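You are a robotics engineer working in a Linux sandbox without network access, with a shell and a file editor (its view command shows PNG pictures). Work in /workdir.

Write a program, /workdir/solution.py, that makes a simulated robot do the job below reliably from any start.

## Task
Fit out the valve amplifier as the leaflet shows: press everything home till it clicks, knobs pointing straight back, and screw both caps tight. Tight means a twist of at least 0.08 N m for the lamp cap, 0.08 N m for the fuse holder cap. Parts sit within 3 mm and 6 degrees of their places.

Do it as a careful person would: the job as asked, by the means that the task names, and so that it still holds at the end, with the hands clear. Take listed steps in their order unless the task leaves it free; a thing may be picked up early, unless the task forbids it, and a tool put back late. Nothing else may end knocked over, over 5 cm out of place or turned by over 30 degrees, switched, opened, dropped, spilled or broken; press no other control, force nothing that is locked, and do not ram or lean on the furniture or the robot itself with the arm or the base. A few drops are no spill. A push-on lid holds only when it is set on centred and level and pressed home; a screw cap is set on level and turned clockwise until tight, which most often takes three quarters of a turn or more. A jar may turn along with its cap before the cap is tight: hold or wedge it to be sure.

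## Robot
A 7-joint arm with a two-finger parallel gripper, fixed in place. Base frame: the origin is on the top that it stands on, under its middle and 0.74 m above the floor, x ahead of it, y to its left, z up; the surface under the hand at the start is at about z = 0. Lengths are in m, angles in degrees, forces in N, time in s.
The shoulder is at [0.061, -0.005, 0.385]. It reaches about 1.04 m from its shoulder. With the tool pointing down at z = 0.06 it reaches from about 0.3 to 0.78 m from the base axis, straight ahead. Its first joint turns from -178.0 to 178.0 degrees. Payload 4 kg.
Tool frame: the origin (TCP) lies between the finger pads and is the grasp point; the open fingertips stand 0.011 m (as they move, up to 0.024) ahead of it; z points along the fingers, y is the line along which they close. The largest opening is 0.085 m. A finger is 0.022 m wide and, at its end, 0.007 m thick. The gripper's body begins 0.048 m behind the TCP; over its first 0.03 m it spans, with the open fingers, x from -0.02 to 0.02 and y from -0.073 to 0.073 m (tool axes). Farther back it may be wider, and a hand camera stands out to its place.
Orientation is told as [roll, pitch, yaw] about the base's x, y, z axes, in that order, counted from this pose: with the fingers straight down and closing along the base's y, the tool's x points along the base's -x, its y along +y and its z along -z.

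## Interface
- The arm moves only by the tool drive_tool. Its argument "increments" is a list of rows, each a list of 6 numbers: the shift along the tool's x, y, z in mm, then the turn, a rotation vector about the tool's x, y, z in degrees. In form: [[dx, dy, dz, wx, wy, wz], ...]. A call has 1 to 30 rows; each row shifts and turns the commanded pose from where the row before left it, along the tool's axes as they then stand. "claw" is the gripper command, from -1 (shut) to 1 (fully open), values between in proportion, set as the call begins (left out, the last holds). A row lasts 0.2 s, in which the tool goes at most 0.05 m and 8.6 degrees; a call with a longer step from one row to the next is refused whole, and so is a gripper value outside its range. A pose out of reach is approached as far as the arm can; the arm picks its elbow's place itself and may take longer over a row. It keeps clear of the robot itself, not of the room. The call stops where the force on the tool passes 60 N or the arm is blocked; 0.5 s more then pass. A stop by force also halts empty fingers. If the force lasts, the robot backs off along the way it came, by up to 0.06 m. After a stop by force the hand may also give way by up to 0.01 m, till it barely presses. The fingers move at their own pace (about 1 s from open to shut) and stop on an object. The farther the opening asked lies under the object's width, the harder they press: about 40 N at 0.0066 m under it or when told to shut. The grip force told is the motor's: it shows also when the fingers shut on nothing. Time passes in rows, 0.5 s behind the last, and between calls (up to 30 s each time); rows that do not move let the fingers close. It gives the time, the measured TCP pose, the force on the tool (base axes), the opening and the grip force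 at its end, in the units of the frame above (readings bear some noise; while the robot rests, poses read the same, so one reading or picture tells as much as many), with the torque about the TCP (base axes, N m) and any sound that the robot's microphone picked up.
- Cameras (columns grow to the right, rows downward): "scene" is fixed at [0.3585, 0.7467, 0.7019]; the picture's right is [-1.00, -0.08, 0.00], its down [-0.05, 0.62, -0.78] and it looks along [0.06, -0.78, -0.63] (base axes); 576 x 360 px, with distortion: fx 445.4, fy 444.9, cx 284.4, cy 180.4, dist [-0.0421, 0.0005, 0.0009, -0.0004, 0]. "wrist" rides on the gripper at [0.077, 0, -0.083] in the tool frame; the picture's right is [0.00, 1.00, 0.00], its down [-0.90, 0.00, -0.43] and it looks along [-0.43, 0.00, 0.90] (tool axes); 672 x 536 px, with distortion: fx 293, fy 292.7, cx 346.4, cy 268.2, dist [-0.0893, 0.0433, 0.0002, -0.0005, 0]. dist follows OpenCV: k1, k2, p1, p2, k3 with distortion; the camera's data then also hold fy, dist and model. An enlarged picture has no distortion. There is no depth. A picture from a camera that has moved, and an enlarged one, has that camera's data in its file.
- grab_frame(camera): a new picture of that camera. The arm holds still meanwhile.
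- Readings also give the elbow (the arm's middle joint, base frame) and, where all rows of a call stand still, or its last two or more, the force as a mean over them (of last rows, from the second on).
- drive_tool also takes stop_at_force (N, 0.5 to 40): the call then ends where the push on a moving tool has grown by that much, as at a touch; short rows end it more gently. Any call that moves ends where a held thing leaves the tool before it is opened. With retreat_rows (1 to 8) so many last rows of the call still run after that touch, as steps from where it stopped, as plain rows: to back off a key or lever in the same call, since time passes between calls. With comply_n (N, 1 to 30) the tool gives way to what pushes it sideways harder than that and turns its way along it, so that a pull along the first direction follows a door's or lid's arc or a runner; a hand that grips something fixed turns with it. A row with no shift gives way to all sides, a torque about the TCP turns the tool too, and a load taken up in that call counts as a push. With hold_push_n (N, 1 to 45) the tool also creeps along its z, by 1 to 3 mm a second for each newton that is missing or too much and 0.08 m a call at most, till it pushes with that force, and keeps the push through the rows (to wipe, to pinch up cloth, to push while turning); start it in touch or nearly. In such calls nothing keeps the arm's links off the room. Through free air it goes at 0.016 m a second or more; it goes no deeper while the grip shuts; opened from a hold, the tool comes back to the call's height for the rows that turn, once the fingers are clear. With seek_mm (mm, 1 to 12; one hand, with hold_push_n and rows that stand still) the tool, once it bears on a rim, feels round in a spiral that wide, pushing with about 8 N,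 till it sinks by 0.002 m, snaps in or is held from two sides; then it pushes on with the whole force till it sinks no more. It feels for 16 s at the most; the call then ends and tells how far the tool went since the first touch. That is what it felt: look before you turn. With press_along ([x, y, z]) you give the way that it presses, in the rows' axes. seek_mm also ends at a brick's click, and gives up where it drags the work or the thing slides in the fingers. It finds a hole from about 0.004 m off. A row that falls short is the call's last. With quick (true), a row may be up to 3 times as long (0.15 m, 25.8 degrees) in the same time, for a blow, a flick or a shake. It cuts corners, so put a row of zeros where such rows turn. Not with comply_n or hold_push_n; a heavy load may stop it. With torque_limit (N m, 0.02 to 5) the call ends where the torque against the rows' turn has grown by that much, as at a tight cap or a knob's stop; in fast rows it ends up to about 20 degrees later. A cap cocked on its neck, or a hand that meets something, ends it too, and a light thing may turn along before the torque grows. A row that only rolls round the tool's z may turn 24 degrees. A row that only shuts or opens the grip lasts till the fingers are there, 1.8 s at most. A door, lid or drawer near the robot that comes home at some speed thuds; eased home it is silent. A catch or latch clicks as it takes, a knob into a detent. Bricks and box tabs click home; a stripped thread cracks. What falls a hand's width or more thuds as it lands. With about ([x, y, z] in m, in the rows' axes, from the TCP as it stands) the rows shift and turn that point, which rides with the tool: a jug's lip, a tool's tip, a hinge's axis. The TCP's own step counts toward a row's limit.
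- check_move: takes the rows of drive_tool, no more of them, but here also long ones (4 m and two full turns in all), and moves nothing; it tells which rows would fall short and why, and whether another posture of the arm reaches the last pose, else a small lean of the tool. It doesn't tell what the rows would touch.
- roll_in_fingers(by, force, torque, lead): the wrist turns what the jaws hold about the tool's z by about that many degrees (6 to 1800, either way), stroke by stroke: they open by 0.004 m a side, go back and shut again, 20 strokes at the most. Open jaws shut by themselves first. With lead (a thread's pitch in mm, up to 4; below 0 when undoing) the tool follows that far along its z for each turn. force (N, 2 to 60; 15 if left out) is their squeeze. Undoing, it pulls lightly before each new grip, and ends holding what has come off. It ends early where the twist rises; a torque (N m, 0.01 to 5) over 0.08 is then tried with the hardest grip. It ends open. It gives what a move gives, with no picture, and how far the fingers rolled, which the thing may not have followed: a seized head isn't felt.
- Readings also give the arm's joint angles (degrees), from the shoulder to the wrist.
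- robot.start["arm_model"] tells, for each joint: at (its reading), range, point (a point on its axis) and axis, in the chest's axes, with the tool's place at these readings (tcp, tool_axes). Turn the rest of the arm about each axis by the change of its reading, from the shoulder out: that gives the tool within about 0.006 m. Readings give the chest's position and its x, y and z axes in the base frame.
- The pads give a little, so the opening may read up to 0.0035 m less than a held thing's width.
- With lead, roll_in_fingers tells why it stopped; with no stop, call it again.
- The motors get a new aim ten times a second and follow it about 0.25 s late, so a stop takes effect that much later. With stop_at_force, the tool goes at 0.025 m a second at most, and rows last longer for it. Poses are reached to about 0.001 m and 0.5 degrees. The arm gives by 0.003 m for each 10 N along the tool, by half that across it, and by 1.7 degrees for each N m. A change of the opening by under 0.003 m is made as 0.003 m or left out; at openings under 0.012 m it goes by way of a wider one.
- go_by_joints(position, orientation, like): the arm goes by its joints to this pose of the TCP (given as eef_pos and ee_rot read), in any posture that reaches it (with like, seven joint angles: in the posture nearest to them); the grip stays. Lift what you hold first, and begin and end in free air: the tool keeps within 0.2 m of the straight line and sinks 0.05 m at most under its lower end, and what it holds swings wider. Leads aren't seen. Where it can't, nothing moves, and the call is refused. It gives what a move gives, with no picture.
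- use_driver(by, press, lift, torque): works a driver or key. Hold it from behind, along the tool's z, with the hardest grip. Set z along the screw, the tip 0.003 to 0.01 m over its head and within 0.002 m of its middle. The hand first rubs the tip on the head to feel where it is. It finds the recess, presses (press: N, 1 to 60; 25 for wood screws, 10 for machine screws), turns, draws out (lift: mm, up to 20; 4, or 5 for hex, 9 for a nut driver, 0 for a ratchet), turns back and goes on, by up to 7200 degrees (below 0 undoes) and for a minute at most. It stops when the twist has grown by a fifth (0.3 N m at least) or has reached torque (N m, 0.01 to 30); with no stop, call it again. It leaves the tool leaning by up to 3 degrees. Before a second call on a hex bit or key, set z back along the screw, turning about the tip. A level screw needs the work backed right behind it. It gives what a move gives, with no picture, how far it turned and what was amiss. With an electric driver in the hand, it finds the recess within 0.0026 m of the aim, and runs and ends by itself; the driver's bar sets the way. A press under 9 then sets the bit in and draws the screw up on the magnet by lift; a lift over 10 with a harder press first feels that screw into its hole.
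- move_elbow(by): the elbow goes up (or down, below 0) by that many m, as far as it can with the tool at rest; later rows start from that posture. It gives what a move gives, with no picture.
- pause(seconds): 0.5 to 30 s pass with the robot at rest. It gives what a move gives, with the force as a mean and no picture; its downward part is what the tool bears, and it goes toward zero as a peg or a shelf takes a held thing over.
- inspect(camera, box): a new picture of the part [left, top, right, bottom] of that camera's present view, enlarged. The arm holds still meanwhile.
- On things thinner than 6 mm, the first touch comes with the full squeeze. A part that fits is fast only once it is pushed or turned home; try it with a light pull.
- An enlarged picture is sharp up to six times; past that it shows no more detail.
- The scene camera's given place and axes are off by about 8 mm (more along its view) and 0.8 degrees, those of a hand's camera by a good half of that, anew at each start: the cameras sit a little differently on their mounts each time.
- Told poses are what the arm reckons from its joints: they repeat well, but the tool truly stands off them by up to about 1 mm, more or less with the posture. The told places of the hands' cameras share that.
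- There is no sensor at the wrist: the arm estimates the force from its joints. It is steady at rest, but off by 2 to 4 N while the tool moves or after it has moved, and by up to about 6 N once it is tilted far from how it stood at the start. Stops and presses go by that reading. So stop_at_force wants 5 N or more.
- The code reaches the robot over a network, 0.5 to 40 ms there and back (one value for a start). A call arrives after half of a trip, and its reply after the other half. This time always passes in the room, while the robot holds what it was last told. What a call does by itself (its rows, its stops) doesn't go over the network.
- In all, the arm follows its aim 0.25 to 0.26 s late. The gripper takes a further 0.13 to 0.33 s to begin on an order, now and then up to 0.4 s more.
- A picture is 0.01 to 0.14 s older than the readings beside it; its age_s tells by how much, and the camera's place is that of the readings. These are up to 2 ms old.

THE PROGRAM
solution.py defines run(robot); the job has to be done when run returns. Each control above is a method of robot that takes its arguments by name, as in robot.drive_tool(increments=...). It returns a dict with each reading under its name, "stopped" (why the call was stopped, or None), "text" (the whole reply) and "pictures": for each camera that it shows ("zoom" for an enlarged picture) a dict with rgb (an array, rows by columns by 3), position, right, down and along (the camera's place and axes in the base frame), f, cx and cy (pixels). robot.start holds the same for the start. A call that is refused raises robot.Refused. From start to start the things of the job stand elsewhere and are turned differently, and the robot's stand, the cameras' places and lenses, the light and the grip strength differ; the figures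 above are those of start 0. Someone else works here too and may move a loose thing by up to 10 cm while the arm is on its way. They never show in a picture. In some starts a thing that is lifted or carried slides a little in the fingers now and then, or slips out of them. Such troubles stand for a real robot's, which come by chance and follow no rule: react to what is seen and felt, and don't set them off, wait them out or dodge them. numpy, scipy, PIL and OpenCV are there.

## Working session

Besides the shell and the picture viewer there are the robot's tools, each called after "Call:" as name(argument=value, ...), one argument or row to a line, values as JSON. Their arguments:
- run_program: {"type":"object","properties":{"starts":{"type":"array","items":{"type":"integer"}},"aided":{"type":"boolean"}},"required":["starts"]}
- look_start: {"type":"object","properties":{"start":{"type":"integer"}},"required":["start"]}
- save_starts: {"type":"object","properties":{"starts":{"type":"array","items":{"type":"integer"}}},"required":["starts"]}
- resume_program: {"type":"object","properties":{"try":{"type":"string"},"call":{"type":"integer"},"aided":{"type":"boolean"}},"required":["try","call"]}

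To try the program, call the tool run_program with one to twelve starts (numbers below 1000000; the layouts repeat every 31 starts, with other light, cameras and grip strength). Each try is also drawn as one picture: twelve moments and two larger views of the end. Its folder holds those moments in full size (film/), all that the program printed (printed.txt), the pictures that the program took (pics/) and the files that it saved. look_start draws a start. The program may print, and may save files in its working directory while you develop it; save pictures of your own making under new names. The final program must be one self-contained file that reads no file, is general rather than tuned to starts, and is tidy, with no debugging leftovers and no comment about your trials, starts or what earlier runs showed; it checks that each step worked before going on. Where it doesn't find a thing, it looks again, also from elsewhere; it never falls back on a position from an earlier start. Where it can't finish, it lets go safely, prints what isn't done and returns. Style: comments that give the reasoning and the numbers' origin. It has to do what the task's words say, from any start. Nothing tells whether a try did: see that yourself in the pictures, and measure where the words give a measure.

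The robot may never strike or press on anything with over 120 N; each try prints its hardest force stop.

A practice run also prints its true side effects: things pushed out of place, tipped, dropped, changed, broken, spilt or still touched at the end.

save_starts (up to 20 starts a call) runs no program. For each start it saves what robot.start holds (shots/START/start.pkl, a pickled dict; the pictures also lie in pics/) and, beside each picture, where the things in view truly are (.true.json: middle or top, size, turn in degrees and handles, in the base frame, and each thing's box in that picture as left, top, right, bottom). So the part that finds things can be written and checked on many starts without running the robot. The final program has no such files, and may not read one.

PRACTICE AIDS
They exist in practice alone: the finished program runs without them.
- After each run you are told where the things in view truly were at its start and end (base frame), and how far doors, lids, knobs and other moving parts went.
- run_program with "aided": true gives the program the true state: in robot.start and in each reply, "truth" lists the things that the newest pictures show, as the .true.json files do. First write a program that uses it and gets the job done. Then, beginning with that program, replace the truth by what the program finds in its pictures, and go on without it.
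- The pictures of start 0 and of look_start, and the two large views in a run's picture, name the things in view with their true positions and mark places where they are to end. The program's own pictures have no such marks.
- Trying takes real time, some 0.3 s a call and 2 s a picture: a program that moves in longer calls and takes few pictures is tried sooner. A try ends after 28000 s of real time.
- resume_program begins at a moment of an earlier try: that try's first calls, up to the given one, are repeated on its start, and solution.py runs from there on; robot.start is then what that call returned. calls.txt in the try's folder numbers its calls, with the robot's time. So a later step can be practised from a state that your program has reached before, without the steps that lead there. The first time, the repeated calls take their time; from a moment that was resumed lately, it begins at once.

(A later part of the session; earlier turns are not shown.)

```bash
cd /workdir; cat src/10_*.py src/20_*.py src/50_*.py
```

```text
import collections
import contextlib
import functools
import itertools
from dataclasses import dataclass, field

import cv2
import numpy as np
from scipy.spatial.transform import Rotation

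MM = 1e-3
X, Y, UP = np.eye(3)
POINTING_DOWN = np.diag([-1.0, 1.0, -1.0])  # the tool's axes at roll = pitch = yaw = 0


class Trouble(Exception):
    """A step did not work out. Around `place`, if given, things may not be as they were."""

    def __init__(self, what, place=None):
        super().__init__(what)
        self.place = place


class Dropped(Trouble):
    """The part in the hand has slipped out."""


# --------------------------------------------------------------------------------------
# Geometry. Lengths are in m and angles in degrees, save in tables marked as mm.
# --------------------------------------------------------------------------------------

def dot(a, b):
    return np.einsum("...i,...i->...", a, b)


def norm(v):
    return np.sqrt(dot(v, v))


def unit(v):
    v = np.asarray(v, float)
    return v / np.maximum(norm(v), 1e-12)[..., None]


def apply(rot, v):
    return np.einsum("...ij,...j->...i", rot, v)


def turn(rotvec):
    """Rotation matrices for rotation vectors, in any array shape."""
    rotvec = np.array(rotvec, float)
    flat = Rotation.from_rotvec(rotvec.reshape(-1, 3), degrees=True).as_matrix()
    return flat.reshape(rotvec.shape + (3,))


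def about(axis, angle):
    """Rotation matrices about one unit axis, for an array of angles."""
    angle = np.radians(angle)[..., None, None]
    cross = np.cross(np.eye(3), axis)
    return np.eye(3) + np.sin(angle) * cross + (1 - np.cos(angle)) * (cross @ cross)


def rotvec_of(rot):
    return Rotation.from_matrix(rot).as_rotvec(degrees=True)


def heading(angle):
    a = np.radians(angle)
    return np.stack([np.cos(a), np.sin(a), 0 * a], -1)


def bearing(v):
    v = np.asarray(v)
    return np.degrees(np.arctan2(v[..., 1], v[..., 0]))


def wrap(angle):
    return (angle + 180) % 360 - 180


def angle_between(a, b):
    return np.degrees(np.arccos(np.clip(dot(unit(a), unit(b)), -1, 1)))


def frame_along(axis):
    """Axes whose z is `axis`; x and y stay as near the base's as a plain tilt leaves them."""
    side = np.cross(UP, axis)
    side = np.where(norm(side)[..., None] < 1e-9, X, side)
    return turn(unit(side) * angle_between(UP, axis)[..., None])


def least_turn(a, b):
    """The smallest rotation that takes one direction into another."""
    return turn(unit(np.cross(a, b)) * angle_between(a, b))


def grid(*axes):
    """All combinations of the given values, one flat array for each argument."""
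    return [a.ravel() for a in np.meshgrid(*[np.asarray(a, float) for a in axes], indexing="ij")]


class Pose:
    """A place and its axes, or an array of them."""

    def __init__(self, pos=(0, 0, 0), rot=np.eye(3)):
        pos, rot = np.asarray(pos, float), np.asarray(rot, float)
        shape = np.broadcast_shapes(pos.shape[:-1], rot.shape[:-2])
        self.pos = np.broadcast_to(pos, shape + (3,))
        self.rot = np.broadcast_to(rot, shape + (3, 3))

    def __matmul__(self, other):
        return Pose(self.pos + apply(self.rot, other.pos), self.rot @ other.rot)

    def __getitem__(self, index):
        return Pose(self.pos[index], self.rot[index])

    def __len__(self):
        return len(self.pos)

    def __bool__(self):
        return True

    @property
    def axis(self):
        return self.rot[..., 2]

    @property
    def yaw(self):
        return bearing(self.rot[..., 0])

    def inverse(self):
        back = np.swapaxes(self.rot, -1, -2)
        return Pose(-apply(back, self.pos), back)

    def shifted(self, by):
        return Pose(self.pos + by, self.rot)

    def turned(self, rot, pivot):
        return Pose(pivot + apply(rot, self.pos - pivot), rot @ self.rot)

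    def place(self, points):
        """Points given in these axes, in the outer ones (for an array of poses: pose by point)."""
        points = np.asarray(points, float)
        pos = self.pos if points.ndim == 1 else self.pos[..., None, :]
        return points @ np.swapaxes(self.rot, -1, -2) + pos

    def local(self, points):
        return (points - self.pos) @ self.rot

    def toward(self, other, share):
        """Poses at these shares of the straight way to another pose."""
        share = np.asarray(share, float)[..., None]
        return Pose(self.pos + share * (other.pos - self.pos),
                    self.rot @ turn(share * rotvec_of(self.rot.T @ other.rot)))


HALF_TURN = Pose(rot=about(UP, 180.0))


def level_pose(x, y, z, yaw):
    return Pose(np.stack(np.broadcast_arrays(x, y, z), -1), about(UP, yaw))


# --------------------------------------------------------------------------------------
# The arm's links and the hand's shape
# --------------------------------------------------------------------------------------

# Link lengths and sideways offsets follow from the joint axes in robot.start["arm_model"].
SHOULDER = np.array([0.060, 0.0, 0.385])
UPPER_ARM, FOREARM, WRIST_TO_TCP = 0.4208, 0.3143, 0.3098
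SHOULDER_ASIDE, ELBOW_ASIDE = -0.0118, 0.0128
# The joints' ranges, less some room for corrections. The elbow (joint 4, 145 degrees) keeps
# the wrist 0.245 m from the shoulder, so places near the base need a leaning tool.
JOINT_LIMIT = np.array([165, 118, 165, 142, 160, 110, 165])


def tool_pose(q):
    """The tool's pose at these joint angles."""
    q = np.moveaxis(np.asarray(q, float), -1, 0)
    shoulder = about(UP, q[0]) @ about(Y, q[1])
    upper = shoulder @ about(UP, -q[2])
    fore = upper @ about(Y, q[3])
    rot = fore @ about(UP, -q[4]) @ about(Y, q[5]) @ about(UP, 180 - q[6])
    return Pose(SHOULDER + SHOULDER_ASIDE * shoulder[..., 1] + upper @ [0, ELBOW_ASIDE, UPPER_ARM]
                + FOREARM * fore[..., 2] + WRIST_TO_TCP * rot[..., 2], rot)


def all_postures(tool, swivels):
    """Joint angles for tool poses: (pose, choice, joint), with joint 3 at each of `swivels` and
    the wrist bent either way; and how awkward each is (infinite where it is out of range)."""
    wrist = (tool.pos - WRIST_TO_TCP * tool.axis - SHOULDER)[..., None, :]
    s3, c3 = np.sin(np.radians(swivels)), np.cos(np.radians(swivels))
    # The wrist's distance from the shoulder is a * cos(q4) + b * sin(q4) + a constant.
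    a, b = 2 * UPPER_ARM * FOREARM, -2 * SHOULDER_ASIDE * FOREARM * s3
    rest = (dot(wrist, wrist) - UPPER_ARM ** 2 - FOREARM ** 2 - SHOULDER_ASIDE ** 2
            - ELBOW_ASIDE ** 2 - 2 * SHOULDER_ASIDE * ELBOW_ASIDE * c3)
    q4 = np.arctan2(b, a) + np.arccos(np.clip(rest / np.hypot(a, b), -1, 1))
    ahead = FOREARM * np.sin(q4) * c3 + ELBOW_ASIDE * s3
    aside = SHOULDER_ASIDE + ELBOW_ASIDE * c3 - FOREARM * np.sin(q4) * s3
    out = np.sqrt(np.maximum(dot(wrist[..., :2], wrist[..., :2]) - aside ** 2, 0))
    q1 = bearing(wrist) - np.degrees(np.arctan2(aside, out))
    q2 = np.degrees(np.arctan2(out, wrist[..., 2])
                    - np.arctan2(ahead, UPPER_ARM + FOREARM * np.cos(q4)))
    q3, q4 = swivels + 0 * q4, np.degrees(q4)
    fore = about(UP, q1) @ about(Y, q2) @ about(UP, -q3) @ about(Y, q4)
    m = np.swapaxes(fore, -1, -2) @ tool.rot[..., None, :, :]
    q5, q6 = -bearing(m[..., 2]), angle_between(m[..., 2], UP)
    q7 = 180 - np.degrees(np.arctan2(m[..., 2, 1], -m[..., 2, 0]))
    q = wrap(np.concatenate([np.stack([q1, q2, q3, q4, q5, q6, q7], -1),
                             np.stack([q1, q2, q3, q4, q5 + 180, -q6, q7 + 180], -1)], -2))
    # A straight wrist is harmless while joint 6 can still pitch the tool (joint 5 near 0).
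    nimble = np.hypot(np.sin(np.radians(q[..., 5])), 0.4 * np.cos(np.radians(q[..., 4])))
    room = JOINT_LIMIT - np.abs(q)
    cost = ((q[..., 2] / 40) ** 2 + (q[..., 4] / 110) ** 2 + 4 * np.maximum(0, 0.4 - nimble)
            + (np.minimum(q[..., 5] + 30, 0) / 50) ** 2  # rows rarely bend the wrist far backward
            + (np.maximum(0, 1 - room[..., 3:] / [6, 25, 25, 25]) ** 2).sum(-1))
    fine = (room > 0).all(-1) & (q[..., 3] > 15) & (nimble > 0.2) & (np.tile(out, 2) > 0.05)
    return q, np.where(fine, cost, np.inf)


def posture(tool, near=None):
    """The handiest joint angles for tool poses, and their cost; `near` favours like angles."""
    q, cost = all_postures(tool, np.array([0, 5, -5, 11, -11, 19, -19, 29, -29, 41, -41, 55, -55.]))
    if near is not None:
        cost = cost + norm((q - near) * [1, 1, 1, 1, 1, 1, 0.4]) / 60
    best = cost.argmin(-1)[..., None]
    return (np.take_along_axis(q, best[..., None], -2)[..., 0, :],
            np.take_along_axis(cost, best, -1)[..., 0])


def tip_reach(width):
    """How far the fingertips stand ahead of the TCP: they swing on links 57.5 mm long, which
    gives the 11 mm (open) to 24 mm (nearly shut) that the robot's description names."""
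    return np.sqrt(0.0575 ** 2 - (width / 2 - 0.0057) ** 2) - 0.033


def hand_blocks(width):
    """The hand as convex blocks: (corners in the tool's frame, spacing of test points).
    Sizes in mm, from the robot's description and from pictures of the hand."""
    gap, tip = width / 2 / MM, tip_reach(width) / MM
    swing = np.arcsin(37 / 57.5) - np.arcsin((gap - 5.7) / 57.5)
    knuckle_y, knuckle_z = 30.6 + 31.8 * np.cos(swing - 0.13), -83.5 + 31.8 * np.sin(swing - 0.13)
    finger = [  # two cross-sections each: (half width in x, least y, greatest y, z); spacing
        ((11, gap, gap + 7, tip), (11, gap, gap + 7.5, tip - 11), 3.7),
        ((11, gap, gap + 12, tip - 11), (11, gap, gap + 15, tip - 34), 6),
        ((14, gap, gap + 17, tip - 34), (14, gap + 2, gap + 31, tip - 46), 8),
        ((20, gap + 1, gap + 14, tip - 41), (20, 6, 22, -78), 11),
        ((14, gap + 18, gap + 31, tip - 48), (14, knuckle_y - 7, knuckle_y + 9, knuckle_z - 6), 11)]
    blocks = []
    for (near, far, spacing), side in itertools.product(finger, (1, -1)):
        blocks.append(([(x * half, side * y, z) for half, low, high, z in (near, far)
                        for y in (low, high) for x in (-1, 1)], spacing))
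    for (xs, ys, zs), spacing in [
            (((-20, 20), (-42, 42), (-62, -90)), 13),     # palm
            (((-36, 36), (-38, 38), (-80, -140)), 16),    # the gripper's round base
            (((-54, -36), (-16, 16), (-84, -120)), 12),   # plug opposite the camera
            (((36, 66), (-8, 8), (-88, -118)), 14),       # camera's bracket
            (((62, 99), (-15, 15), (-76, -113)), 12),     # camera
            (((36, 76), (-47, 47), (-140, -182)), 20)]:   # housing on the wrist
        blocks.append(([(x, y, z) for z in zs for y in ys for x in xs], spacing))
    return [(np.array(corners, float) * MM, spacing * MM) for corners, spacing in blocks]


def clustered(balls, size=20):
    """Balls (x, y, z, radius) in compact groups of equal size, by halving again and again."""
    if len(balls) <= size:
        return np.resize(balls, (1, size, 4))
    balls = balls[balls[:, np.ptp(balls[:, :3], axis=0).argmax()].argsort()]
    half = size * -(-len(balls) // (2 * size))
    return np.concatenate([clustered(balls[:half], size), clustered(balls[half:], size)])


@functools.lru_cache(64)
def hand_balls(width):
    """Groups of balls that cover the hand and the wrist, for tests of clearance.
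    Coarser blocks get larger balls, so that nothing slips through between them."""
    balls = []
    for corners, spacing in hand_blocks(width):
        cube = corners.reshape(2, 2, 2, 3)
        counts = [int(np.ceil(norm(np.diff(cube, axis=k)).max() / spacing)) + 1 for k in range(3)]
        shares = np.stack(grid(*[np.linspace(0, 1, n) for n in counts]), -1)
        shares = shares[((shares == 0) | (shares == 1)).any(1)]
        weights = [np.stack([1 - s, s], -1) for s in shares.T]
        points = np.einsum("na,nb,nc,abcd->nd", *weights, cube)
        balls.append(np.c_[points, np.full(len(points), max(0, spacing - 4 * MM) / 4)])
    wrist = [(0, 0, -z, 0.048) for z in np.arange(0.16, 0.28, 0.025)] + [(0, 0, -WRIST_TO_TCP, 0.075)]
    return np.concatenate([clustered(np.vstack(balls)), clustered(np.array(wrist))])


# --------------------------------------------------------------------------------------
# Driving the arm
# --------------------------------------------------------------------------------------

FULLY_OPEN = 0.085
STILL = [0.0] * 6


class Arm:
    """The robot's controls in terms of poses. All poses are in the frame that the wrist camera's
    told places are in; the tool's readings stand off that by a small constant, which is added."""

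    def __init__(self, robot):
        self.robot, self.reading = robot, robot.start
        self.calibration = Calibration()
        self.offset = np.zeros(3)
        self.offset = (Picture(robot.start["pictures"]["wrist"], self.calibration, FULLY_OPEN).tool.pos
                       - self.tool.pos)
        self.lens = robot.start["pictures"]["wrist"]
        self.clicks = 0

    @property
    def tool(self):
        rot = Rotation.from_euler("xyz", self.reading["ee_rot"], degrees=True).as_matrix()
        return Pose(self.reading["eef_pos"] + self.offset, rot @ POINTING_DOWN)

    @property
    def joints(self):
        return np.array(self.reading["joint angles"], float)

    @property
    def width(self):
        return float(self.reading["width"])

    def is_at(self, pose):
        """Whether a free move has got there, but for what the next one makes up."""
        return norm(self.tool.pos - pose.pos) < 8 * MM and norm(rotvec_of(self.tool.rot.T @ pose.rot)) < 4

    def ask(self, control, **arguments):
        reply = getattr(self.robot, control)(**arguments)
        self.clicks += any(sound in str(reply.get("heard")) for sound in ("snap", "click"))
        return reply

    def call(self, control, **arguments):
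        self.reading = self.ask(control, **arguments)
        if "left the tool" in (self.reading["stopped"] or ""):
            raise Dropped("the part slipped out of the fingers", self.tool.pos)
        return self.reading

    def follow(self, poses, rest=0, **options):
        """Drives through the poses, one row each. Returns why it was stopped, or None.
        Rows count from the measured pose, so whatever the last move left over is made up."""
        steps = [a.inverse() @ b for a, b in zip([self.tool, *poses], poses)]
        rows = [[*map(float, step.pos / MM), *map(float, rotvec_of(step.rot))] for step in steps]
        rows += [STILL] * rest
        for first in range(0, len(rows), 30):
            stopped = self.call("drive_tool", increments=rows[first:first + 30], **options)["stopped"]
            if stopped:
                return stopped
        return None

    def glide(self, goal, step=0.03, **options):
        """Drives straight to a pose in rows of at most `step`."""
        return self.follow(list(straight_way(self.tool, goal, step)), **options)

    def settle(self, goal, within=0.35 * MM):
        """The joints stick and slip by up to 1 mm, so steer out what a move left over."""
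        for _ in range(4):
            if norm((goal.pos - self.tool.pos) * [1, 1, 0.5]) < within:
                break
            self.follow([self.tool.toward(goal, 0.8)], rest=1)

    def set_posture(self, goal, q):
        """Goes to a pose by the joints, which unlike rows also sets the elbow and the wrist.
        Tells whether the arm found a way."""
        angles = Rotation.from_matrix(goal.rot @ POINTING_DOWN).as_euler("xyz", degrees=True)
        try:
            return not self.call("go_by_joints", position=(goal.pos - self.offset).tolist(),
                                 orientation=angles.tolist(), like=q.tolist())["stopped"]
        except self.robot.Refused:
            return False

    def open_to(self, width):
        self.follow([], rest=1, claw=float(np.clip(2 * width / FULLY_OPEN - 1, -1, 1)))

    def push_down(self, force, poses=(), rest=0, **options):
        """Bears straight down with this force, at rest or while following the poses."""
        along = (-UP @ self.tool.rot).tolist()
        return self.follow(poses, rest, hold_push_n=force, press_along=along, **options)

    def picture(self):
        data = self.ask("grab_frame", camera="wrist")["pictures"]["wrist"]
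        return Picture(data, self.calibration, self.width)

    def pixels(self, points, tool):
        """Where points lie in the wrist camera's picture at tool poses, distortion aside."""
        local = (tool @ CAMERA_MOUNT @ self.calibration.mount_error).inverse().place(points)
        xy = local[..., :2] / np.maximum(local[..., 2:], 1e-3)
        return xy * self.lens["f"] + [self.lens["cx"], self.lens["cy"]]

    def close_up(self, point, radius, margin=3 * MM):
        """An enlarged picture of the ball about a point."""
        camera = self.tool @ CAMERA_MOUNT
        rim = point + radius * np.vstack([camera.rot.T[:2], -camera.rot.T[:2]])
        middle = np.array([self.lens["cx"], self.lens["cy"]])
        xy = (self.pixels(rim, self.tool) - middle) / self.lens["f"]
        r2 = np.minimum(dot(xy, xy), 2)[:, None]
        px = middle + self.lens["f"] * xy * (1 + self.lens["dist"][0] * r2 + self.lens["dist"][1] * r2 ** 2)
        size = np.array(self.lens["rgb"].shape[1::-1])
        # Past six times an enlarged picture shows no more detail.
        half = size / 2 * np.clip((np.ptp(px, axis=0) / size).max(), 1 / 6, 0.9)
        middle = np.clip((px.min(0) + px.max(0)) / 2, half, size - half)
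        box = np.round(np.r_[middle - half, middle + half]).astype(int).tolist()
        data = self.ask("inspect", camera="wrist", box=box)["pictures"]["zoom"]
        return Picture(data, self.calibration, self.width, margin)
```

```bash
cd /workdir; cat src/55_*.py src/60_*.py
```

```text
# --------------------------------------------------------------------------------------
# What is known of the bench
# --------------------------------------------------------------------------------------

# The robot's own foot plate, its column, and the post on the plate.
ROBOT_STAND = [Box(Pose(), (-90, -133, 0), (123, 215, 103)), Rod(Pose(), 60, 0, 62, 0, 460),
               Rod(Pose(), -30, 170, 45, 0, 900)]
SQUARE = 0.03


class Bench:
    def __init__(self):
        self.level = 0.0  # height of the bench top
        self.poses = {}   # of the fixtures found so far
        self.leaflet = None  # its pose, once found
        self.parts = []   # all known parts, but for one in the hand
        self.clutter = []  # solids for whatever else lies about
        self.bare = set()  # the squares of a grid of side SQUARE where the bare bench top was seen

    def row(self):
        """The chassis's frame, turned about if need be so that y points away from the robot."""
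        chassis = self.poses[CHASSIS]
        facing = chassis.local(SHOULDER)[1] < 0
        return chassis if facing else chassis @ HALF_TURN

    def leaflet_room(self):
        """The space in which the leaflet may stand, for all that is known so far."""
        if self.leaflet:
            return leaflet_solid(self.leaflet, 8)
        if CHASSIS in self.poses:
            return Box(self.row() @ Pose([0, 0.11, 0]) @ LEAFLET_FACE, (-370, 0, 0), (370, 150, 320))
        return self.all_below(280)

    def part_solids(self, *without):
        return [solid for part in self.parts if part not in without for solid in part.kind.solids(part.pose)]

    def things(self, *without):
        """The solids of the fixtures and of the parts."""
        return ([solid for fixture, pose in self.poses.items() for solid in fixture.solids(pose)]
                + self.part_solids(*without))

    def solids(self, *without):
        return [self.all_below(0), self.leaflet_room()] + ROBOT_STAND + self.things(*without)

    def all_below(self, height):
        return Box(Pose([0, 0, self.level]), (-2000, -2000, -500), (2000, 2000, height))

    def ground(self, points):
        """The height of the face that something would rest on at these places."""
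        height = np.full(np.shape(points)[:-1], self.level)
        for fixture, pose in self.poses.items():
            for box in fixture.slabs(pose):
                over = (np.abs(box.pose.local(points)) <= box.half)[..., :2].all(-1)
                height = np.where(over, np.maximum(height, box.top), height)
        return height

    def lay_down(self, kind, middle, yaw):
        """The pose in which a part comes to rest on its side, its top toward `yaw`: of all slopes,
        the one that brings its middle lowest. That also covers one that hangs over an edge."""
        heights = np.arange(0.01, kind.length, 0.5)
        along, slopes = (heights - kind.length / 2) * MM, np.arange(-25, 25.1, 0.5)
        needed = self.ground(middle + np.outer(along, heading(yaw))) + kind.radius_at(heights) * MM
        lift = (needed - np.outer(np.tan(np.radians(slopes)), along)).max(1) + 2e-6 * np.abs(slopes)
        rot = about(UP, yaw) @ about(Y, 90 - slopes[lift.argmin()])
        return Pose([*middle[:2], lift.min()], rot) @ Pose([0, 0, -kind.length / 2 * MM])

    def place(self, seat, height):
        """The pose of a part in a seat, its foot at this height (mm) and its x to the back."""
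        return self.poses[seat.fixture] @ level_pose(*np.array([*seat.at, height]) * MM, 90.0)

    def loose(self, kind):
        return [part for part in self.parts if part.kind is kind and not part.seat]

    def occupant(self, seat):
        return next((part for part in self.parts if part.seat is seat), None)

    def vacant(self, seat):
        point = self.place(seat, seat.mouth + 3).pos
        return all(part.kind.shape(part.pose).distance(point) > seat.kind.radius * MM for part in self.parts)

    def move(self, fixture, pose):
        """Notes a fixture's newly measured pose. What is on it has gone along with it."""
        if fixture in self.poses:
            old = self.poses[fixture]
            for part in self.parts:
                if (np.abs(old.local(part.middle)[:2]) < np.array(fixture.size) / 2 * MM).all():
                    part.pose = pose @ old.inverse() @ part.pose
        self.poses[fixture] = pose


# --------------------------------------------------------------------------------------
# Getting about, and looking
# --------------------------------------------------------------------------------------

TRAVEL_GAP = 14 * MM  # fast rows cut corners by some millimetres
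# Heights (mm) that are kept above whatever is known: carried parts go low, since they may slip,
# but over a shield on the tray; looks stay over the valves in the rack, known yet or not.
CARRY_FLOOR, LOOK_FLOOR = 62, 100
HIGH_UP = 0.36  # of the TCP: the whole hand is then above the leaflet


def stacked(poses):
    return Pose(np.concatenate([p.pos.reshape(-1, 3) for p in poses]),
                np.concatenate([p.rot.reshape(-1, 3, 3) for p in poses]))


def straight_way(start, goal, step=0.01):
    rows = max(norm(goal.pos - start.pos) / step, norm(rotvec_of(start.rot.T @ goal.rot)) / 7, 1)
    return start.toward(goal, np.linspace(0, 1, int(np.ceil(rows)) + 1)[1:])


def joint_way(q_start, q_goal):
    """Tool poses, a row apart, that all joints turning evenly would give."""
    fine = tool_pose(np.linspace(q_start, q_goal, 61))
    turned = norm(rotvec_of(np.swapaxes(fine.rot[:-1], 1, 2) @ fine.rot[1:]))
    rows = 60 * max(norm(np.diff(fine.pos, axis=0)).max() / 0.042, turned.max() / 7.5)
    return tool_pose(np.linspace(q_start, q_goal, int(rows) + 2)[1:])


class Mover:
    """Moves the hand, and what it holds, through free air."""

    def __init__(self, arm, bench):
        self.arm, self.bench = arm, bench
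        self.load = None  # the part in the hand; its pose is in the tool's frame

    def balls(self):
        hand = hand_balls(round(self.arm.width, 3))
        if self.load is None:
            return hand
        load = self.load.kind.balls.copy()
        load[..., :3] = self.load.pose.place(load[..., :3])
        return np.concatenate([hand, load])

    def gaps(self, poses, floor=0):
        solids = self.bench.solids() + [self.bench.all_below(floor)]
        return clearance(solids, poses, self.balls(), 2 * TRAVEL_GAP)

    def travel(self, goal, q_goal=None, floor=CARRY_FLOOR):
        """Goes to a pose. An arm that has wound itself into a joint's stop on the way is set
        afresh, high above everything, and tries again from there."""
        arm = self.arm
        if self.cross_over(goal, posture(goal, arm.joints)[0] if q_goal is None else q_goal, floor):
            return
        self.rise(HIGH_UP)
        side = bearing(goal.pos - SHOULDER)
        high = Pose([*(SHOULDER + 0.4 * heading(side))[:2], HIGH_UP], about(UP, side + 180) @ POINTING_DOWN)
        arm.set_posture(high, posture(high)[0])
        if not self.cross_over(goal, posture(goal)[0], floor):
            raise Trouble("the arm did not arrive")

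    def cross_over(self, goal, q_goal, floor):
        """Takes the lowest way that is clear: up, across and down. Tells whether it arrived."""
        arm = self.arm
        widest, way = TRAVEL_GAP / 4, None
        for height in np.arange(min(arm.tool.pos[2], goal.pos[2]), 0.55, 0.03):
            first, last = self.perch(arm.tool, arm.joints, height), self.perch(goal, q_goal, height)
            if first and last:
                across = joint_way(first[1], last[1])
                if (gap := self.gaps(across, floor).min()) > widest + MM:
                    widest, way = gap, (first[0], across, *last)
                if widest > TRAVEL_GAP - MM:
                    break
        if not way:
            return False
        lifted, across, above, q_above = way
        self.drive([*straight_way(arm.tool, lifted, 0.03), *across[:-1], above])
        # Under rows the elbow and the wrist drift; go_by_joints puts them back.
        if np.abs(arm.joints - q_above).max() > 20 or not arm.is_at(above):
            sink = TRAVEL_GAP - self.gaps(joint_way(arm.joints, q_above)).min()
            if sink > 0:
                self.rise(arm.tool.pos[2] + sink + 0.02)
                above = above.shifted(UP * (sink + 0.02))
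            arm.set_posture(above, posture(above, q_goal)[0])
        if arm.is_at(above) and not (norm(above.pos - goal.pos) < 1e-6 and arm.is_at(goal)):
            self.drive(list(straight_way(arm.tool, goal, 0.03)))
        return arm.is_at(goal)

    def perch(self, pose, q, height):
        """A pose over this one and at least this high, with a clear, straight way between the two,
        and its posture; or None. A leaning tool is righted as far as the arm's reach needs."""
        righting = rotvec_of(least_turn(pose.axis, -UP))
        for share in (0, 0.3, 0.6, 1):
            over = Pose([*pose.pos[:2], max(height, pose.pos[2])], turn(share * righting) @ pose.rot)
            q_over, cost = posture(over, q)
            gaps = self.gaps(stacked([pose, straight_way(pose, over, 0.03)]))
            if (np.isfinite(cost) and np.abs(q_over - q).max() < 80
                    and gaps.min() > min(gaps[0], TRAVEL_GAP) - 2 * MM):
                return over, q_over
        return None

    def drive(self, poses):
        if "force" in (self.arm.follow(poses) or ""):
            raise Trouble("the hand met something on its way", self.arm.tool.pos)

    def rise(self, height=0.16):
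        """Goes straight up till the TCP is at least this high."""
        tool = self.arm.tool
        if tool.pos[2] < height:
            self.arm.glide(tool.shifted(UP * (height - tool.pos[2])), 0.02)

    def look(self, point, distance, directions, spins=range(0, 360, 15), dips=(-24, -14, -4)):
        """Brings the camera to the handiest of the given directions from a point, aimed at it.
        `spins` turn the camera about its line of sight. `dips` put the point that many degrees
        below the picture's middle; the fingers begin at +12."""
        directions = unit(np.reshape(directions, (-1, 3)))
        which, spin, dip = grid(range(len(directions)), spins, dips)
        away = directions[which.astype(int)]
        camera = Pose(point + distance * away, frame_along(away) @ about(UP, spin)
                      @ POINTING_DOWN @ about(UP, 90.0) @ about(X, dip))
        tools = camera @ CAMERA_MOUNT.inverse()
        q, cost = posture(tools, self.arm.joints)
        cost = cost + np.where(self.gaps(tools, LOOK_FLOOR) < TRAVEL_GAP + 2 * MM, np.inf, 0)
        best = cost.argmin()
        if not np.isfinite(cost[best]):
            raise Trouble("no place to look from")
        self.travel(tools[best], q[best], LOOK_FLOOR)
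        self.arm.call("pause", seconds=0.5)  # a picture is older than its readings


def slanted(slant, bearings):
    """Unit vectors that lean from the upright toward these bearings."""
    slant = np.radians(slant)
    return np.sin(slant) * heading(np.asarray(bearings, float)) + np.cos(slant) * UP
```

```bash
cd /workdir; cat src/65_*.py
```

```text
# --------------------------------------------------------------------------------------
# Choosing how to hold a part
# --------------------------------------------------------------------------------------

SPINS = np.arange(0, 360, 15.0)  # of the hand about a part's axis
PAD_HALF, PAD_DEPTH = 11, 28     # mm of a finger's pad that are used
LEAST_MARGIN = 2 * MM            # between a part and each open finger
LEAST_GAP = 0.8 * MM             # between the hand and anything else


@dataclass
class Grips:
    """Ways to hold a kind of part: the tool's pose in the part's frame before any spin about its
    axis, the width held, and a cost that is 0 for a perfectly firm and sure grip."""
    pose: Pose
    width: np.ndarray
    cost: np.ndarray

    def __getitem__(self, index):
        return Grips(self.pose[index], self.width[index], self.cost[index])

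    def tools(self, pose):
        """Tool poses (grip, spin) on a part at this pose."""
        return (pose @ Pose(rot=about(UP, SPINS)))[None] @ self.pose[:, None]

    @property
    def tilt(self):
        return angle_between(self.pose.axis, -UP)


@functools.cache
def side_grips(kind):
    """Grips across the part's width. The hand tilts about the line along which the fingers close:
    at 0 it comes over the part's top, at 90 from the side."""
    step = np.clip(kind.radius / 3.5, 1.2, 4)
    tilts = np.r_[0, np.outer((1, -1), [8, 15, 22, 30, 37, 45, 52, 60, 68, *range(75, 180, 15)]).ravel()]
    tilt, out, up = grid(tilts, step * np.arange(-6, 7),
                         np.arange(0, kind.length + 8, max(step, kind.length / 16)))
    rot, tip = POINTING_DOWN @ about(Y, tilt), np.stack([out, 0 * out, up], -1)
    # How far each point of the part's axis lies inside the pad's outline.
    heights = np.arange(0.25, kind.length, 0.5)
    across, _, ahead = np.moveaxis((np.outer(heights, UP) - tip[:, None]) @ rot, -1, 0)
    inset = np.minimum(PAD_HALF - np.abs(across), -ahead)
    radii = kind.radius_at(heights)
    half = np.sqrt(np.maximum(radii ** 2 - np.minimum(inset + 0.7, 0) ** 2, 0)).max(1)
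    touching = (inset > 0.8) & (-ahead < PAD_DEPTH) & (radii > half[:, None] - 0.45)
    contact, deepest = 0.5 * touching.sum(1), np.where(touching, inset, 0).max(1)
    off_middle = np.abs((touching @ heights) / np.maximum(touching.sum(1), 1) / kind.length - 0.55)
    cost = (2.5 * np.maximum(0, 1 - contact / min(1.3 * kind.radius + 3, 16)) ** 2
            + 2 * np.maximum(0, 1 - deepest / min(kind.radius, 7)) ** 2 + 1.5 * off_middle)
    width = np.round(2 * half) * MM
    grips = Grips(Pose(tip * MM, rot) @ Pose(-np.outer(tip_reach(width), UP)), width, cost)
    grips = grips[(contact >= 2.5) & (half > kind.radius - 2.3)]  # never by the pins
    # The part's far end must not meet the knuckles.
    return grips[hand_gaps(kind.solids(Pose()), grips.pose, grips.width + 5 * MM, MM) > 0]


@functools.cache
def end_grips(kind):
    """Grips from end to end, for a part that lies too close to other things to be taken by its sides.
    The fingers may stand off its middle and skewed to it, as long as both ends stay on the pads."""
    aside, skew, spin, depth = grid((0, -2, 2, -4, 4, -6, 6), (0, -7, 7, -13, 13), (0, SPINS[1] / 2), (0.35, 0.6))
    off = np.abs(aside) + kind.length / 2 * np.abs(np.sin(np.radians(skew)))
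    width = np.full(len(aside), kind.length * MM)
    pose = (Pose([0, 0, kind.length / 2 * MM], about(UP, spin) @ about(X, 90.0) @ about(UP, skew))
            @ Pose(np.stack([aside * MM, 0 * aside, depth * kind.radius * MM - tip_reach(width)], -1)))
    cost = 30 / kind.radius - 1 + off / 6 - depth  # a slim part's round end slips off its pad
    return Grips(pose, width, cost)[(off < PAD_HALF - 2) & (width < FULLY_OPEN - 3 * MM)]


def saddles(part):
    """Tool poses at which the tips of the half-open fingers rest astride a lying part, and their
    opening. Leaning sideways by more than a little would roll the part out from under them."""
    kind = part.kind
    width = round(1.2 * kind.radius) * MM
    share, pitch, roll, flip = grid((0.35, 0.5, 0.65), (0, -15, 15), (0, -7, 7), (0, 180))
    over = (np.sqrt(kind.radius ** 2 - (width / 2 / MM) ** 2) + PAD_HALF * np.abs(np.sin(np.radians(pitch)))) * MM
    crest = Pose(part.pose.place(np.outer(share, UP) * kind.length * MM),
                 about(UP, bearing(part.pose.axis) + flip) @ about(X, roll))
    return crest @ Pose(np.outer(over, UP), POINTING_DOWN @ about(Y, pitch)) @ Pose(-UP * tip_reach(width)), width


def hand_gaps(solids, tools, widths, enough, hopeless=0.0):
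    gaps = np.zeros(len(tools))
    for width in np.unique(widths.round(3)):
        use = widths.round(3) == width
        gaps[use] = clearance(solids, tools[use], hand_balls(min(width, FULLY_OPEN)), enough, hopeless)
    return gaps


def tilt_cost(tilt):
    """A hand that comes from above presses best and leaves the part straightest."""
    return (tilt / 40) ** 2


def askew(tools):
    """How far from level the line is along which the fingers close."""
    return np.abs(angle_between(tools.rot[..., 1], UP) - 90)


@dataclass
class Goal:
    """Where to let go of a part."""
    pose: Pose
    cost: float = 0.0
    seat: Seat = None  # the hole or shaft that it goes into or onto, if any

    @property
    def keyed(self):
        """Whether the part's turn about its own axis matters."""
        return self.seat is not None and self.seat.kind is KNOB


@dataclass
class Transfer:
    part: Part
    grip: Pose  # the tool in the part's frame
    width: float
    goals: list
    cost: float
    drag: np.ndarray = None  # the shift, if the part is dragged instead of lifted


class Planner:
    def __init__(self, bench):
        self.bench = bench
        self.failed = []  # tool poses at which a grasp went wrong

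    def rate(self, tools, widths, *without, margin=LEAST_MARGIN):
        """The cost of having the hand at these poses (any array shape), open and shut."""
        bench, shape = self.bench, tools.pos.shape[:-1]
        tools, widths = stacked([tools]), np.broadcast_to(widths, shape).ravel()
        cost = np.where(tools.axis[:, 2] < -0.3, 0.0, np.inf)  # at most 72 degrees from upright
        solids = bench.solids(*without)
        slabs = [s for s in solids if isinstance(s, Box) and s.top < tools.pos[:, 2].min() - 5 * MM]
        others = [s for s in solids if s not in slabs]

        def add(costs):
            use = np.flatnonzero(np.isfinite(cost))
            if len(use):
                cost[use] += costs(tools[use], widths[use])

        def nearness(solids, opened, ample, weight, least=LEAST_GAP):
            def costs(tools, widths):
                gaps = hand_gaps(solids, tools, widths + opened, ample, least)
                return np.where(gaps < least, np.inf, weight * np.minimum(1 - gaps / ample, 3) ** 2)
            return costs

        add(nearness(slabs, 0, 3 * MM, 1))
        add(nearness(others, 2 * margin, 7 * MM, 3))
        add(lambda tools, _: posture(tools)[1])
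        add(nearness(others, 0, 2 * MM, 0))
        # Clutter is known only roughly, and cloth gives way, so nearing it merely costs.
        add(nearness(bench.clutter, 2 * margin, 6 * MM, 1, least=-np.inf))
        for pose in self.failed:
            alike = (norm(tools.pos - pose.pos) < 12 * MM) & (dot(tools.rot, pose.rot).sum(-1) > 2.85)
            cost += 3 * alike
        return cost.reshape(shape)

    def placings(self, grips, goal, *without):
        """Tool poses (grip, spin) that bring a part to a goal, and their costs."""
        tools = grips.tools(goal.pose)
        return tools, (self.rate(tools, grips.width[:, None], *without) + goal.cost
                       + tilt_cost(angle_between(tools.axis, -UP)) + (askew(tools) / 10) ** 2)

    def transfer(self, part, goals, grips, limit, ignoring=None):
        """The cheapest way to take a part to one of the goals, or None if all cost over the limit."""
        if not goals or not self.liftable(part, ignoring):
            return None
        floor = grips.cost + min(goal.cost for goal in goals)
        if all(Part(part.kind, goal.pose).upright for goal in goals):
            floor = floor + tilt_cost(grips.tilt)
        best, order, size = None, np.argsort(floor), 400 if part.lying else 60
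        for first in range(0, len(order), size):
            if floor[order[first]] > limit - 0.8:
                break
            batch, least = grips[order[first:first + size]], floor[order[first:first + size]]
            picks = batch.tools(part.pose)
            pick, sound = np.full(picks.pos.shape[:2], np.inf), askew(picks) < 36
            if sound.any():
                pick[sound] = self.rate(picks[sound], (batch.width[:, None] + 0 * SPINS)[sound], part, ignoring)
            pick += (askew(picks) / 20) ** 2 + tilt_cost(1.5 * np.maximum(angle_between(picks.axis, -UP) - 40, 0))
            for goal in goals:
                use = np.flatnonzero(pick.min(1) + least < limit)
                use = use[np.argsort((pick.min(1) + least)[use])[:60]]
                if len(use):
                    place = self.placings(batch[use], goal, part, ignoring)[1]
                    total = (pick[use] + batch.cost[use, None]
                             + (place if goal.keyed else place.min(1, keepdims=True)))
                    grip, spin = np.unravel_index(total.argmin(), total.shape)
                    if total[grip, spin] < limit:
                        limit = total[grip, spin]
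                        best = Transfer(part, part.pose.inverse() @ picks[use[grip], spin],
                                        batch.width[use[grip]], goals, limit)
        return best

    def liftable(self, part, ignoring):
        """Whether no other part lies over this one."""
        others = [solid for other in self.bench.parts if other not in (part, ignoring) and other.lying
                  for solid in other.kind.solids(other.pose)]
        gaps = clearance(others, part.pose.shifted(np.outer(np.arange(0, 30, 4) * MM, UP)), part.kind.balls)
        return gaps.min() > min(gaps[0], 0) - 1.5 * MM

    def placing(self, load, width, goals):
        """The best of the goals for the part in the hand, and the tool's pose there."""
        grip = Grips(load.pose.inverse()[None], np.array([width]), np.zeros(1))
        options = []
        for goal in goals:
            tools, cost = self.placings(grip, goal)
            spin = 0 if goal.keyed else cost[0].argmin()
            options.append((cost[0, spin], goal, tools[0, spin]))
        cost, goal, tool = min(options, key=lambda option: option[0], default=(np.inf, None, None))
        if not np.isfinite(cost):
            raise Trouble(f"the {load.kind.name} cannot be put there as it is held")
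        return goal, tool

    def seat_goals(self, seat):
        """A part that drops into its hole by itself may be let go early, a third of the way in."""
        heights = [seat.snug if seat.kind in CAPS else seat.home]
        if seat.kind in (FUSE, BULB):
            heights += list(np.arange(seat.home + 3, seat.mouth - seat.kind.length / 4.5, 3))
        return [Goal(self.bench.place(seat, z), 0.1 * (z - heights[0]), seat) for z in heights]

    def standing_goals(self, part):
        """Places to stand a part on. The more slender it is, the better a hole in its store is."""
        kind, bench = part.kind, self.bench
        holes = [seat for seat in STORES if seat.kind is kind and seat.mouth > seat.home
                 and seat.fixture in bench.poses and bench.vacant(seat)]
        return ([goal for seat in holes[:2] for goal in self.seat_goals(seat)[::2]]
                + [Goal(Pose(point), kind.length / kind.radii[0] / 5) for point in self.free_places(part)])

    def lying_goals(self, part):
        """Places to lay a part on, turned so that it is easy to take and stand up afterwards."""
        poses = [self.bench.lay_down(part.kind, point, yaw)
                 for point in self.free_places(part) for yaw in range(0, 360, 30)]
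        slanting = Pose([0, 0, 0.6 * part.kind.length * MM], POINTING_DOWN @ about(Y, np.array([45.0, -45.0])))
        grips = Grips(slanting @ Pose([0, 0, -0.033]), np.full(2, 2 * part.kind.radius * MM), np.zeros(2))
        goals = []
        for pose in poses:
            tools = grips.tools(pose)
            cost = self.rate(tools[askew(tools) < 5], grips.width[0], part).min()
            goals.append(Goal(pose, min(cost, 10)))
        return sorted(goals, key=lambda goal: goal.cost)[:5]

    def free_places(self, part, count=3):
        """Open, level places within easy reach, the nearest to the part first."""
        bench = self.bench
        points = np.array([(*np.multiply(square, SQUARE), bench.level) for square in bench.bare]).reshape(-1, 3)
        room = distance_to(bench.solids(part)[1:] + bench.clutter, points + UP * 6 * MM)
        reach = norm((points - SHOULDER)[:, :2])
        # Keep a hand's breadth from where no bench was seen: that may be its edge.
        inland = (norm(points[:, None] - points) < 2.2 * SQUARE).sum(1) >= 11
        cost = norm(points - part.middle) + 4 * np.maximum(0, 0.07 - room) + 2 * np.abs(reach - 0.42)
        cost[(room < 0.035) | ~inland] = np.inf
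        places = []
        while len(places) < count and np.isfinite(cost).any():
            places.append(points[cost.argmin()])
            cost[norm(points - places[-1]) < 0.05] = np.inf
        return places

    def next_transfer(self, seat):
        """The next move toward filling a seat: straight there if the hand can, else by way of
        a place where the part is easier to take, else clearing away what is in the way.
        A move by way of another place is charged for the further moves that it needs."""
        parts = sorted(self.bench.loose(seat.kind), key=lambda part: not part.upright)
        best, limit = None, 16.0
        for part in parts:
            if part.upright or seat.kind is not KNOB:  # else its pointer cannot be seen
                best = self.transfer(part, self.seat_goals(seat), side_grips(part.kind), limit) or best
                limit = best.cost if best else limit
        for part in parts:
            if limit > 4 and (detour := self.detour(part, limit)):
                best, limit = detour, detour.cost
        return best

    def detour(self, part, limit, ignoring=None):
        best = None
        for goals, grips, charge in ((self.standing_goals, side_grips, 2.5), (self.lying_goals, side_grips, 4),
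                                     (self.lying_goals, end_grips, 4)):
            if limit > charge + 1 and (part.lying or grips is side_grips):
                found = self.transfer(part, goals(part), grips(part.kind), limit - charge, ignoring)
                if found:
                    found.cost += charge
                    best, limit = found, found.cost
        return self.drag(part, limit, ignoring) or best

    def drag(self, part, limit, ignoring, charge=6.0, ample=20 * MM):
        """The cheapest way to drag a lying part out of a tight place, or None."""
        bench, bottom = self.bench, part.middle[2] - part.kind.radius * MM
        if not part.lying or limit < charge + 1 or not self.liftable(part, ignoring):
            return None
        walls = [solid for solid in bench.solids(part, ignoring) + bench.clutter
                 if not isinstance(solid, Box) or solid.top > bottom + 2 * MM]
        shifts = heading(np.arange(0, 360, 10))[:, None] * np.arange(0, 0.13, 0.005)[:, None]
        room = clearance(walls, part.pose.shifted(shifts.reshape(-1, 3)), part.kind.balls, ample)
        room = room.reshape(shifts.shape[:2])
        # It must not be pressed against anything or go over an edge, and has to gain room.
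        level = np.abs(bench.ground(part.middle + shifts) - bottom) < 3 * MM
        passable = np.minimum.accumulate(level & (room > min(room[0, 0], 0) - MM), 1)
        sideways = norm(np.cross(unit(shifts), part.pose.axis))
        costs = np.where(passable & (room > room[0, 0] + 8 * MM),
                         charge + 10 * norm(shifts) + 4 * (1 - room / ample) ** 2 + 2 * sideways ** 2, np.inf)
        tools, width = saddles(part)
        best = None
        for k in np.argsort(costs, None)[:15]:
            shift = shifts.reshape(-1, 3)[k]
            if costs.flat[k] < limit:
                way = tools[None].shifted(np.linspace(0, 1, 6)[:, None, None] * shift)
                total = (costs.flat[k] + self.rate(way, width, part, ignoring, margin=0).max(0)
                         + tilt_cost(2 * angle_between(tools.axis, -UP)) + askew(tools) / 7)
                if total.min() < limit:
                    limit = total.min()
                    best = Transfer(part, part.pose.inverse() @ tools[total.argmin()], width, [], limit, shift)
        return best

    def clearing_transfer(self, kind):
        """A move that takes away a neighbour which keeps the hand from a part of this kind."""
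        loose = [part for part in self.bench.parts if not part.seat]
        for part in self.bench.loose(kind):
            for other in sorted(loose, key=lambda other: norm(other.middle - part.middle))[1:4]:
                if norm(other.middle - part.middle) < 0.1 and self.detour(part, 14, other):
                    if transfer := self.detour(other, 16):
                        return transfer
        return None

    def stroke(self, part, wanted):
        """The best grip for turning a seated part clockwise by up to `wanted` degrees at a time:
        the tool's pose at the stroke's start, the width held and the stroke's angle."""
        grips = side_grips(part.kind)
        grips = grips[(grips.tilt < 40) & (grips.cost < grips.cost.min() + 0.7)]
        grips = grips[np.argsort(grips.cost + tilt_cost(grips.tilt) / 4)[:250]]
        tools = grips.tools(part.pose)
        cost = self.rate(tools, grips.width[:, None], part) + (grips.cost + tilt_cost(grips.tilt))[:, None]
        q = posture(tools)[0]
        smooth = np.abs(q - np.roll(q, 1, 1)).max(-1) < 45  # no change of posture to the next spin
        worst, options = cost, []
        for steps in range(1, int(wanted / SPINS[1]) + 1):
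            worst = np.maximum(worst, np.roll(cost, steps, 1))
            worst[~np.roll(smooth, steps - 1, 1)] = np.inf
            grip, spin = np.unravel_index(worst.argmin(), worst.shape)
            sweep = steps * SPINS[1]
            options.append((worst[grip, spin] + 4 * wanted / sweep, tools[grip, spin], grips.width[grip], sweep))
        cost, *best = min(options, key=lambda option: option[0])
        if not np.isfinite(cost):
            raise Trouble(f"the hand cannot turn the {part.kind.name}")
        return best
```

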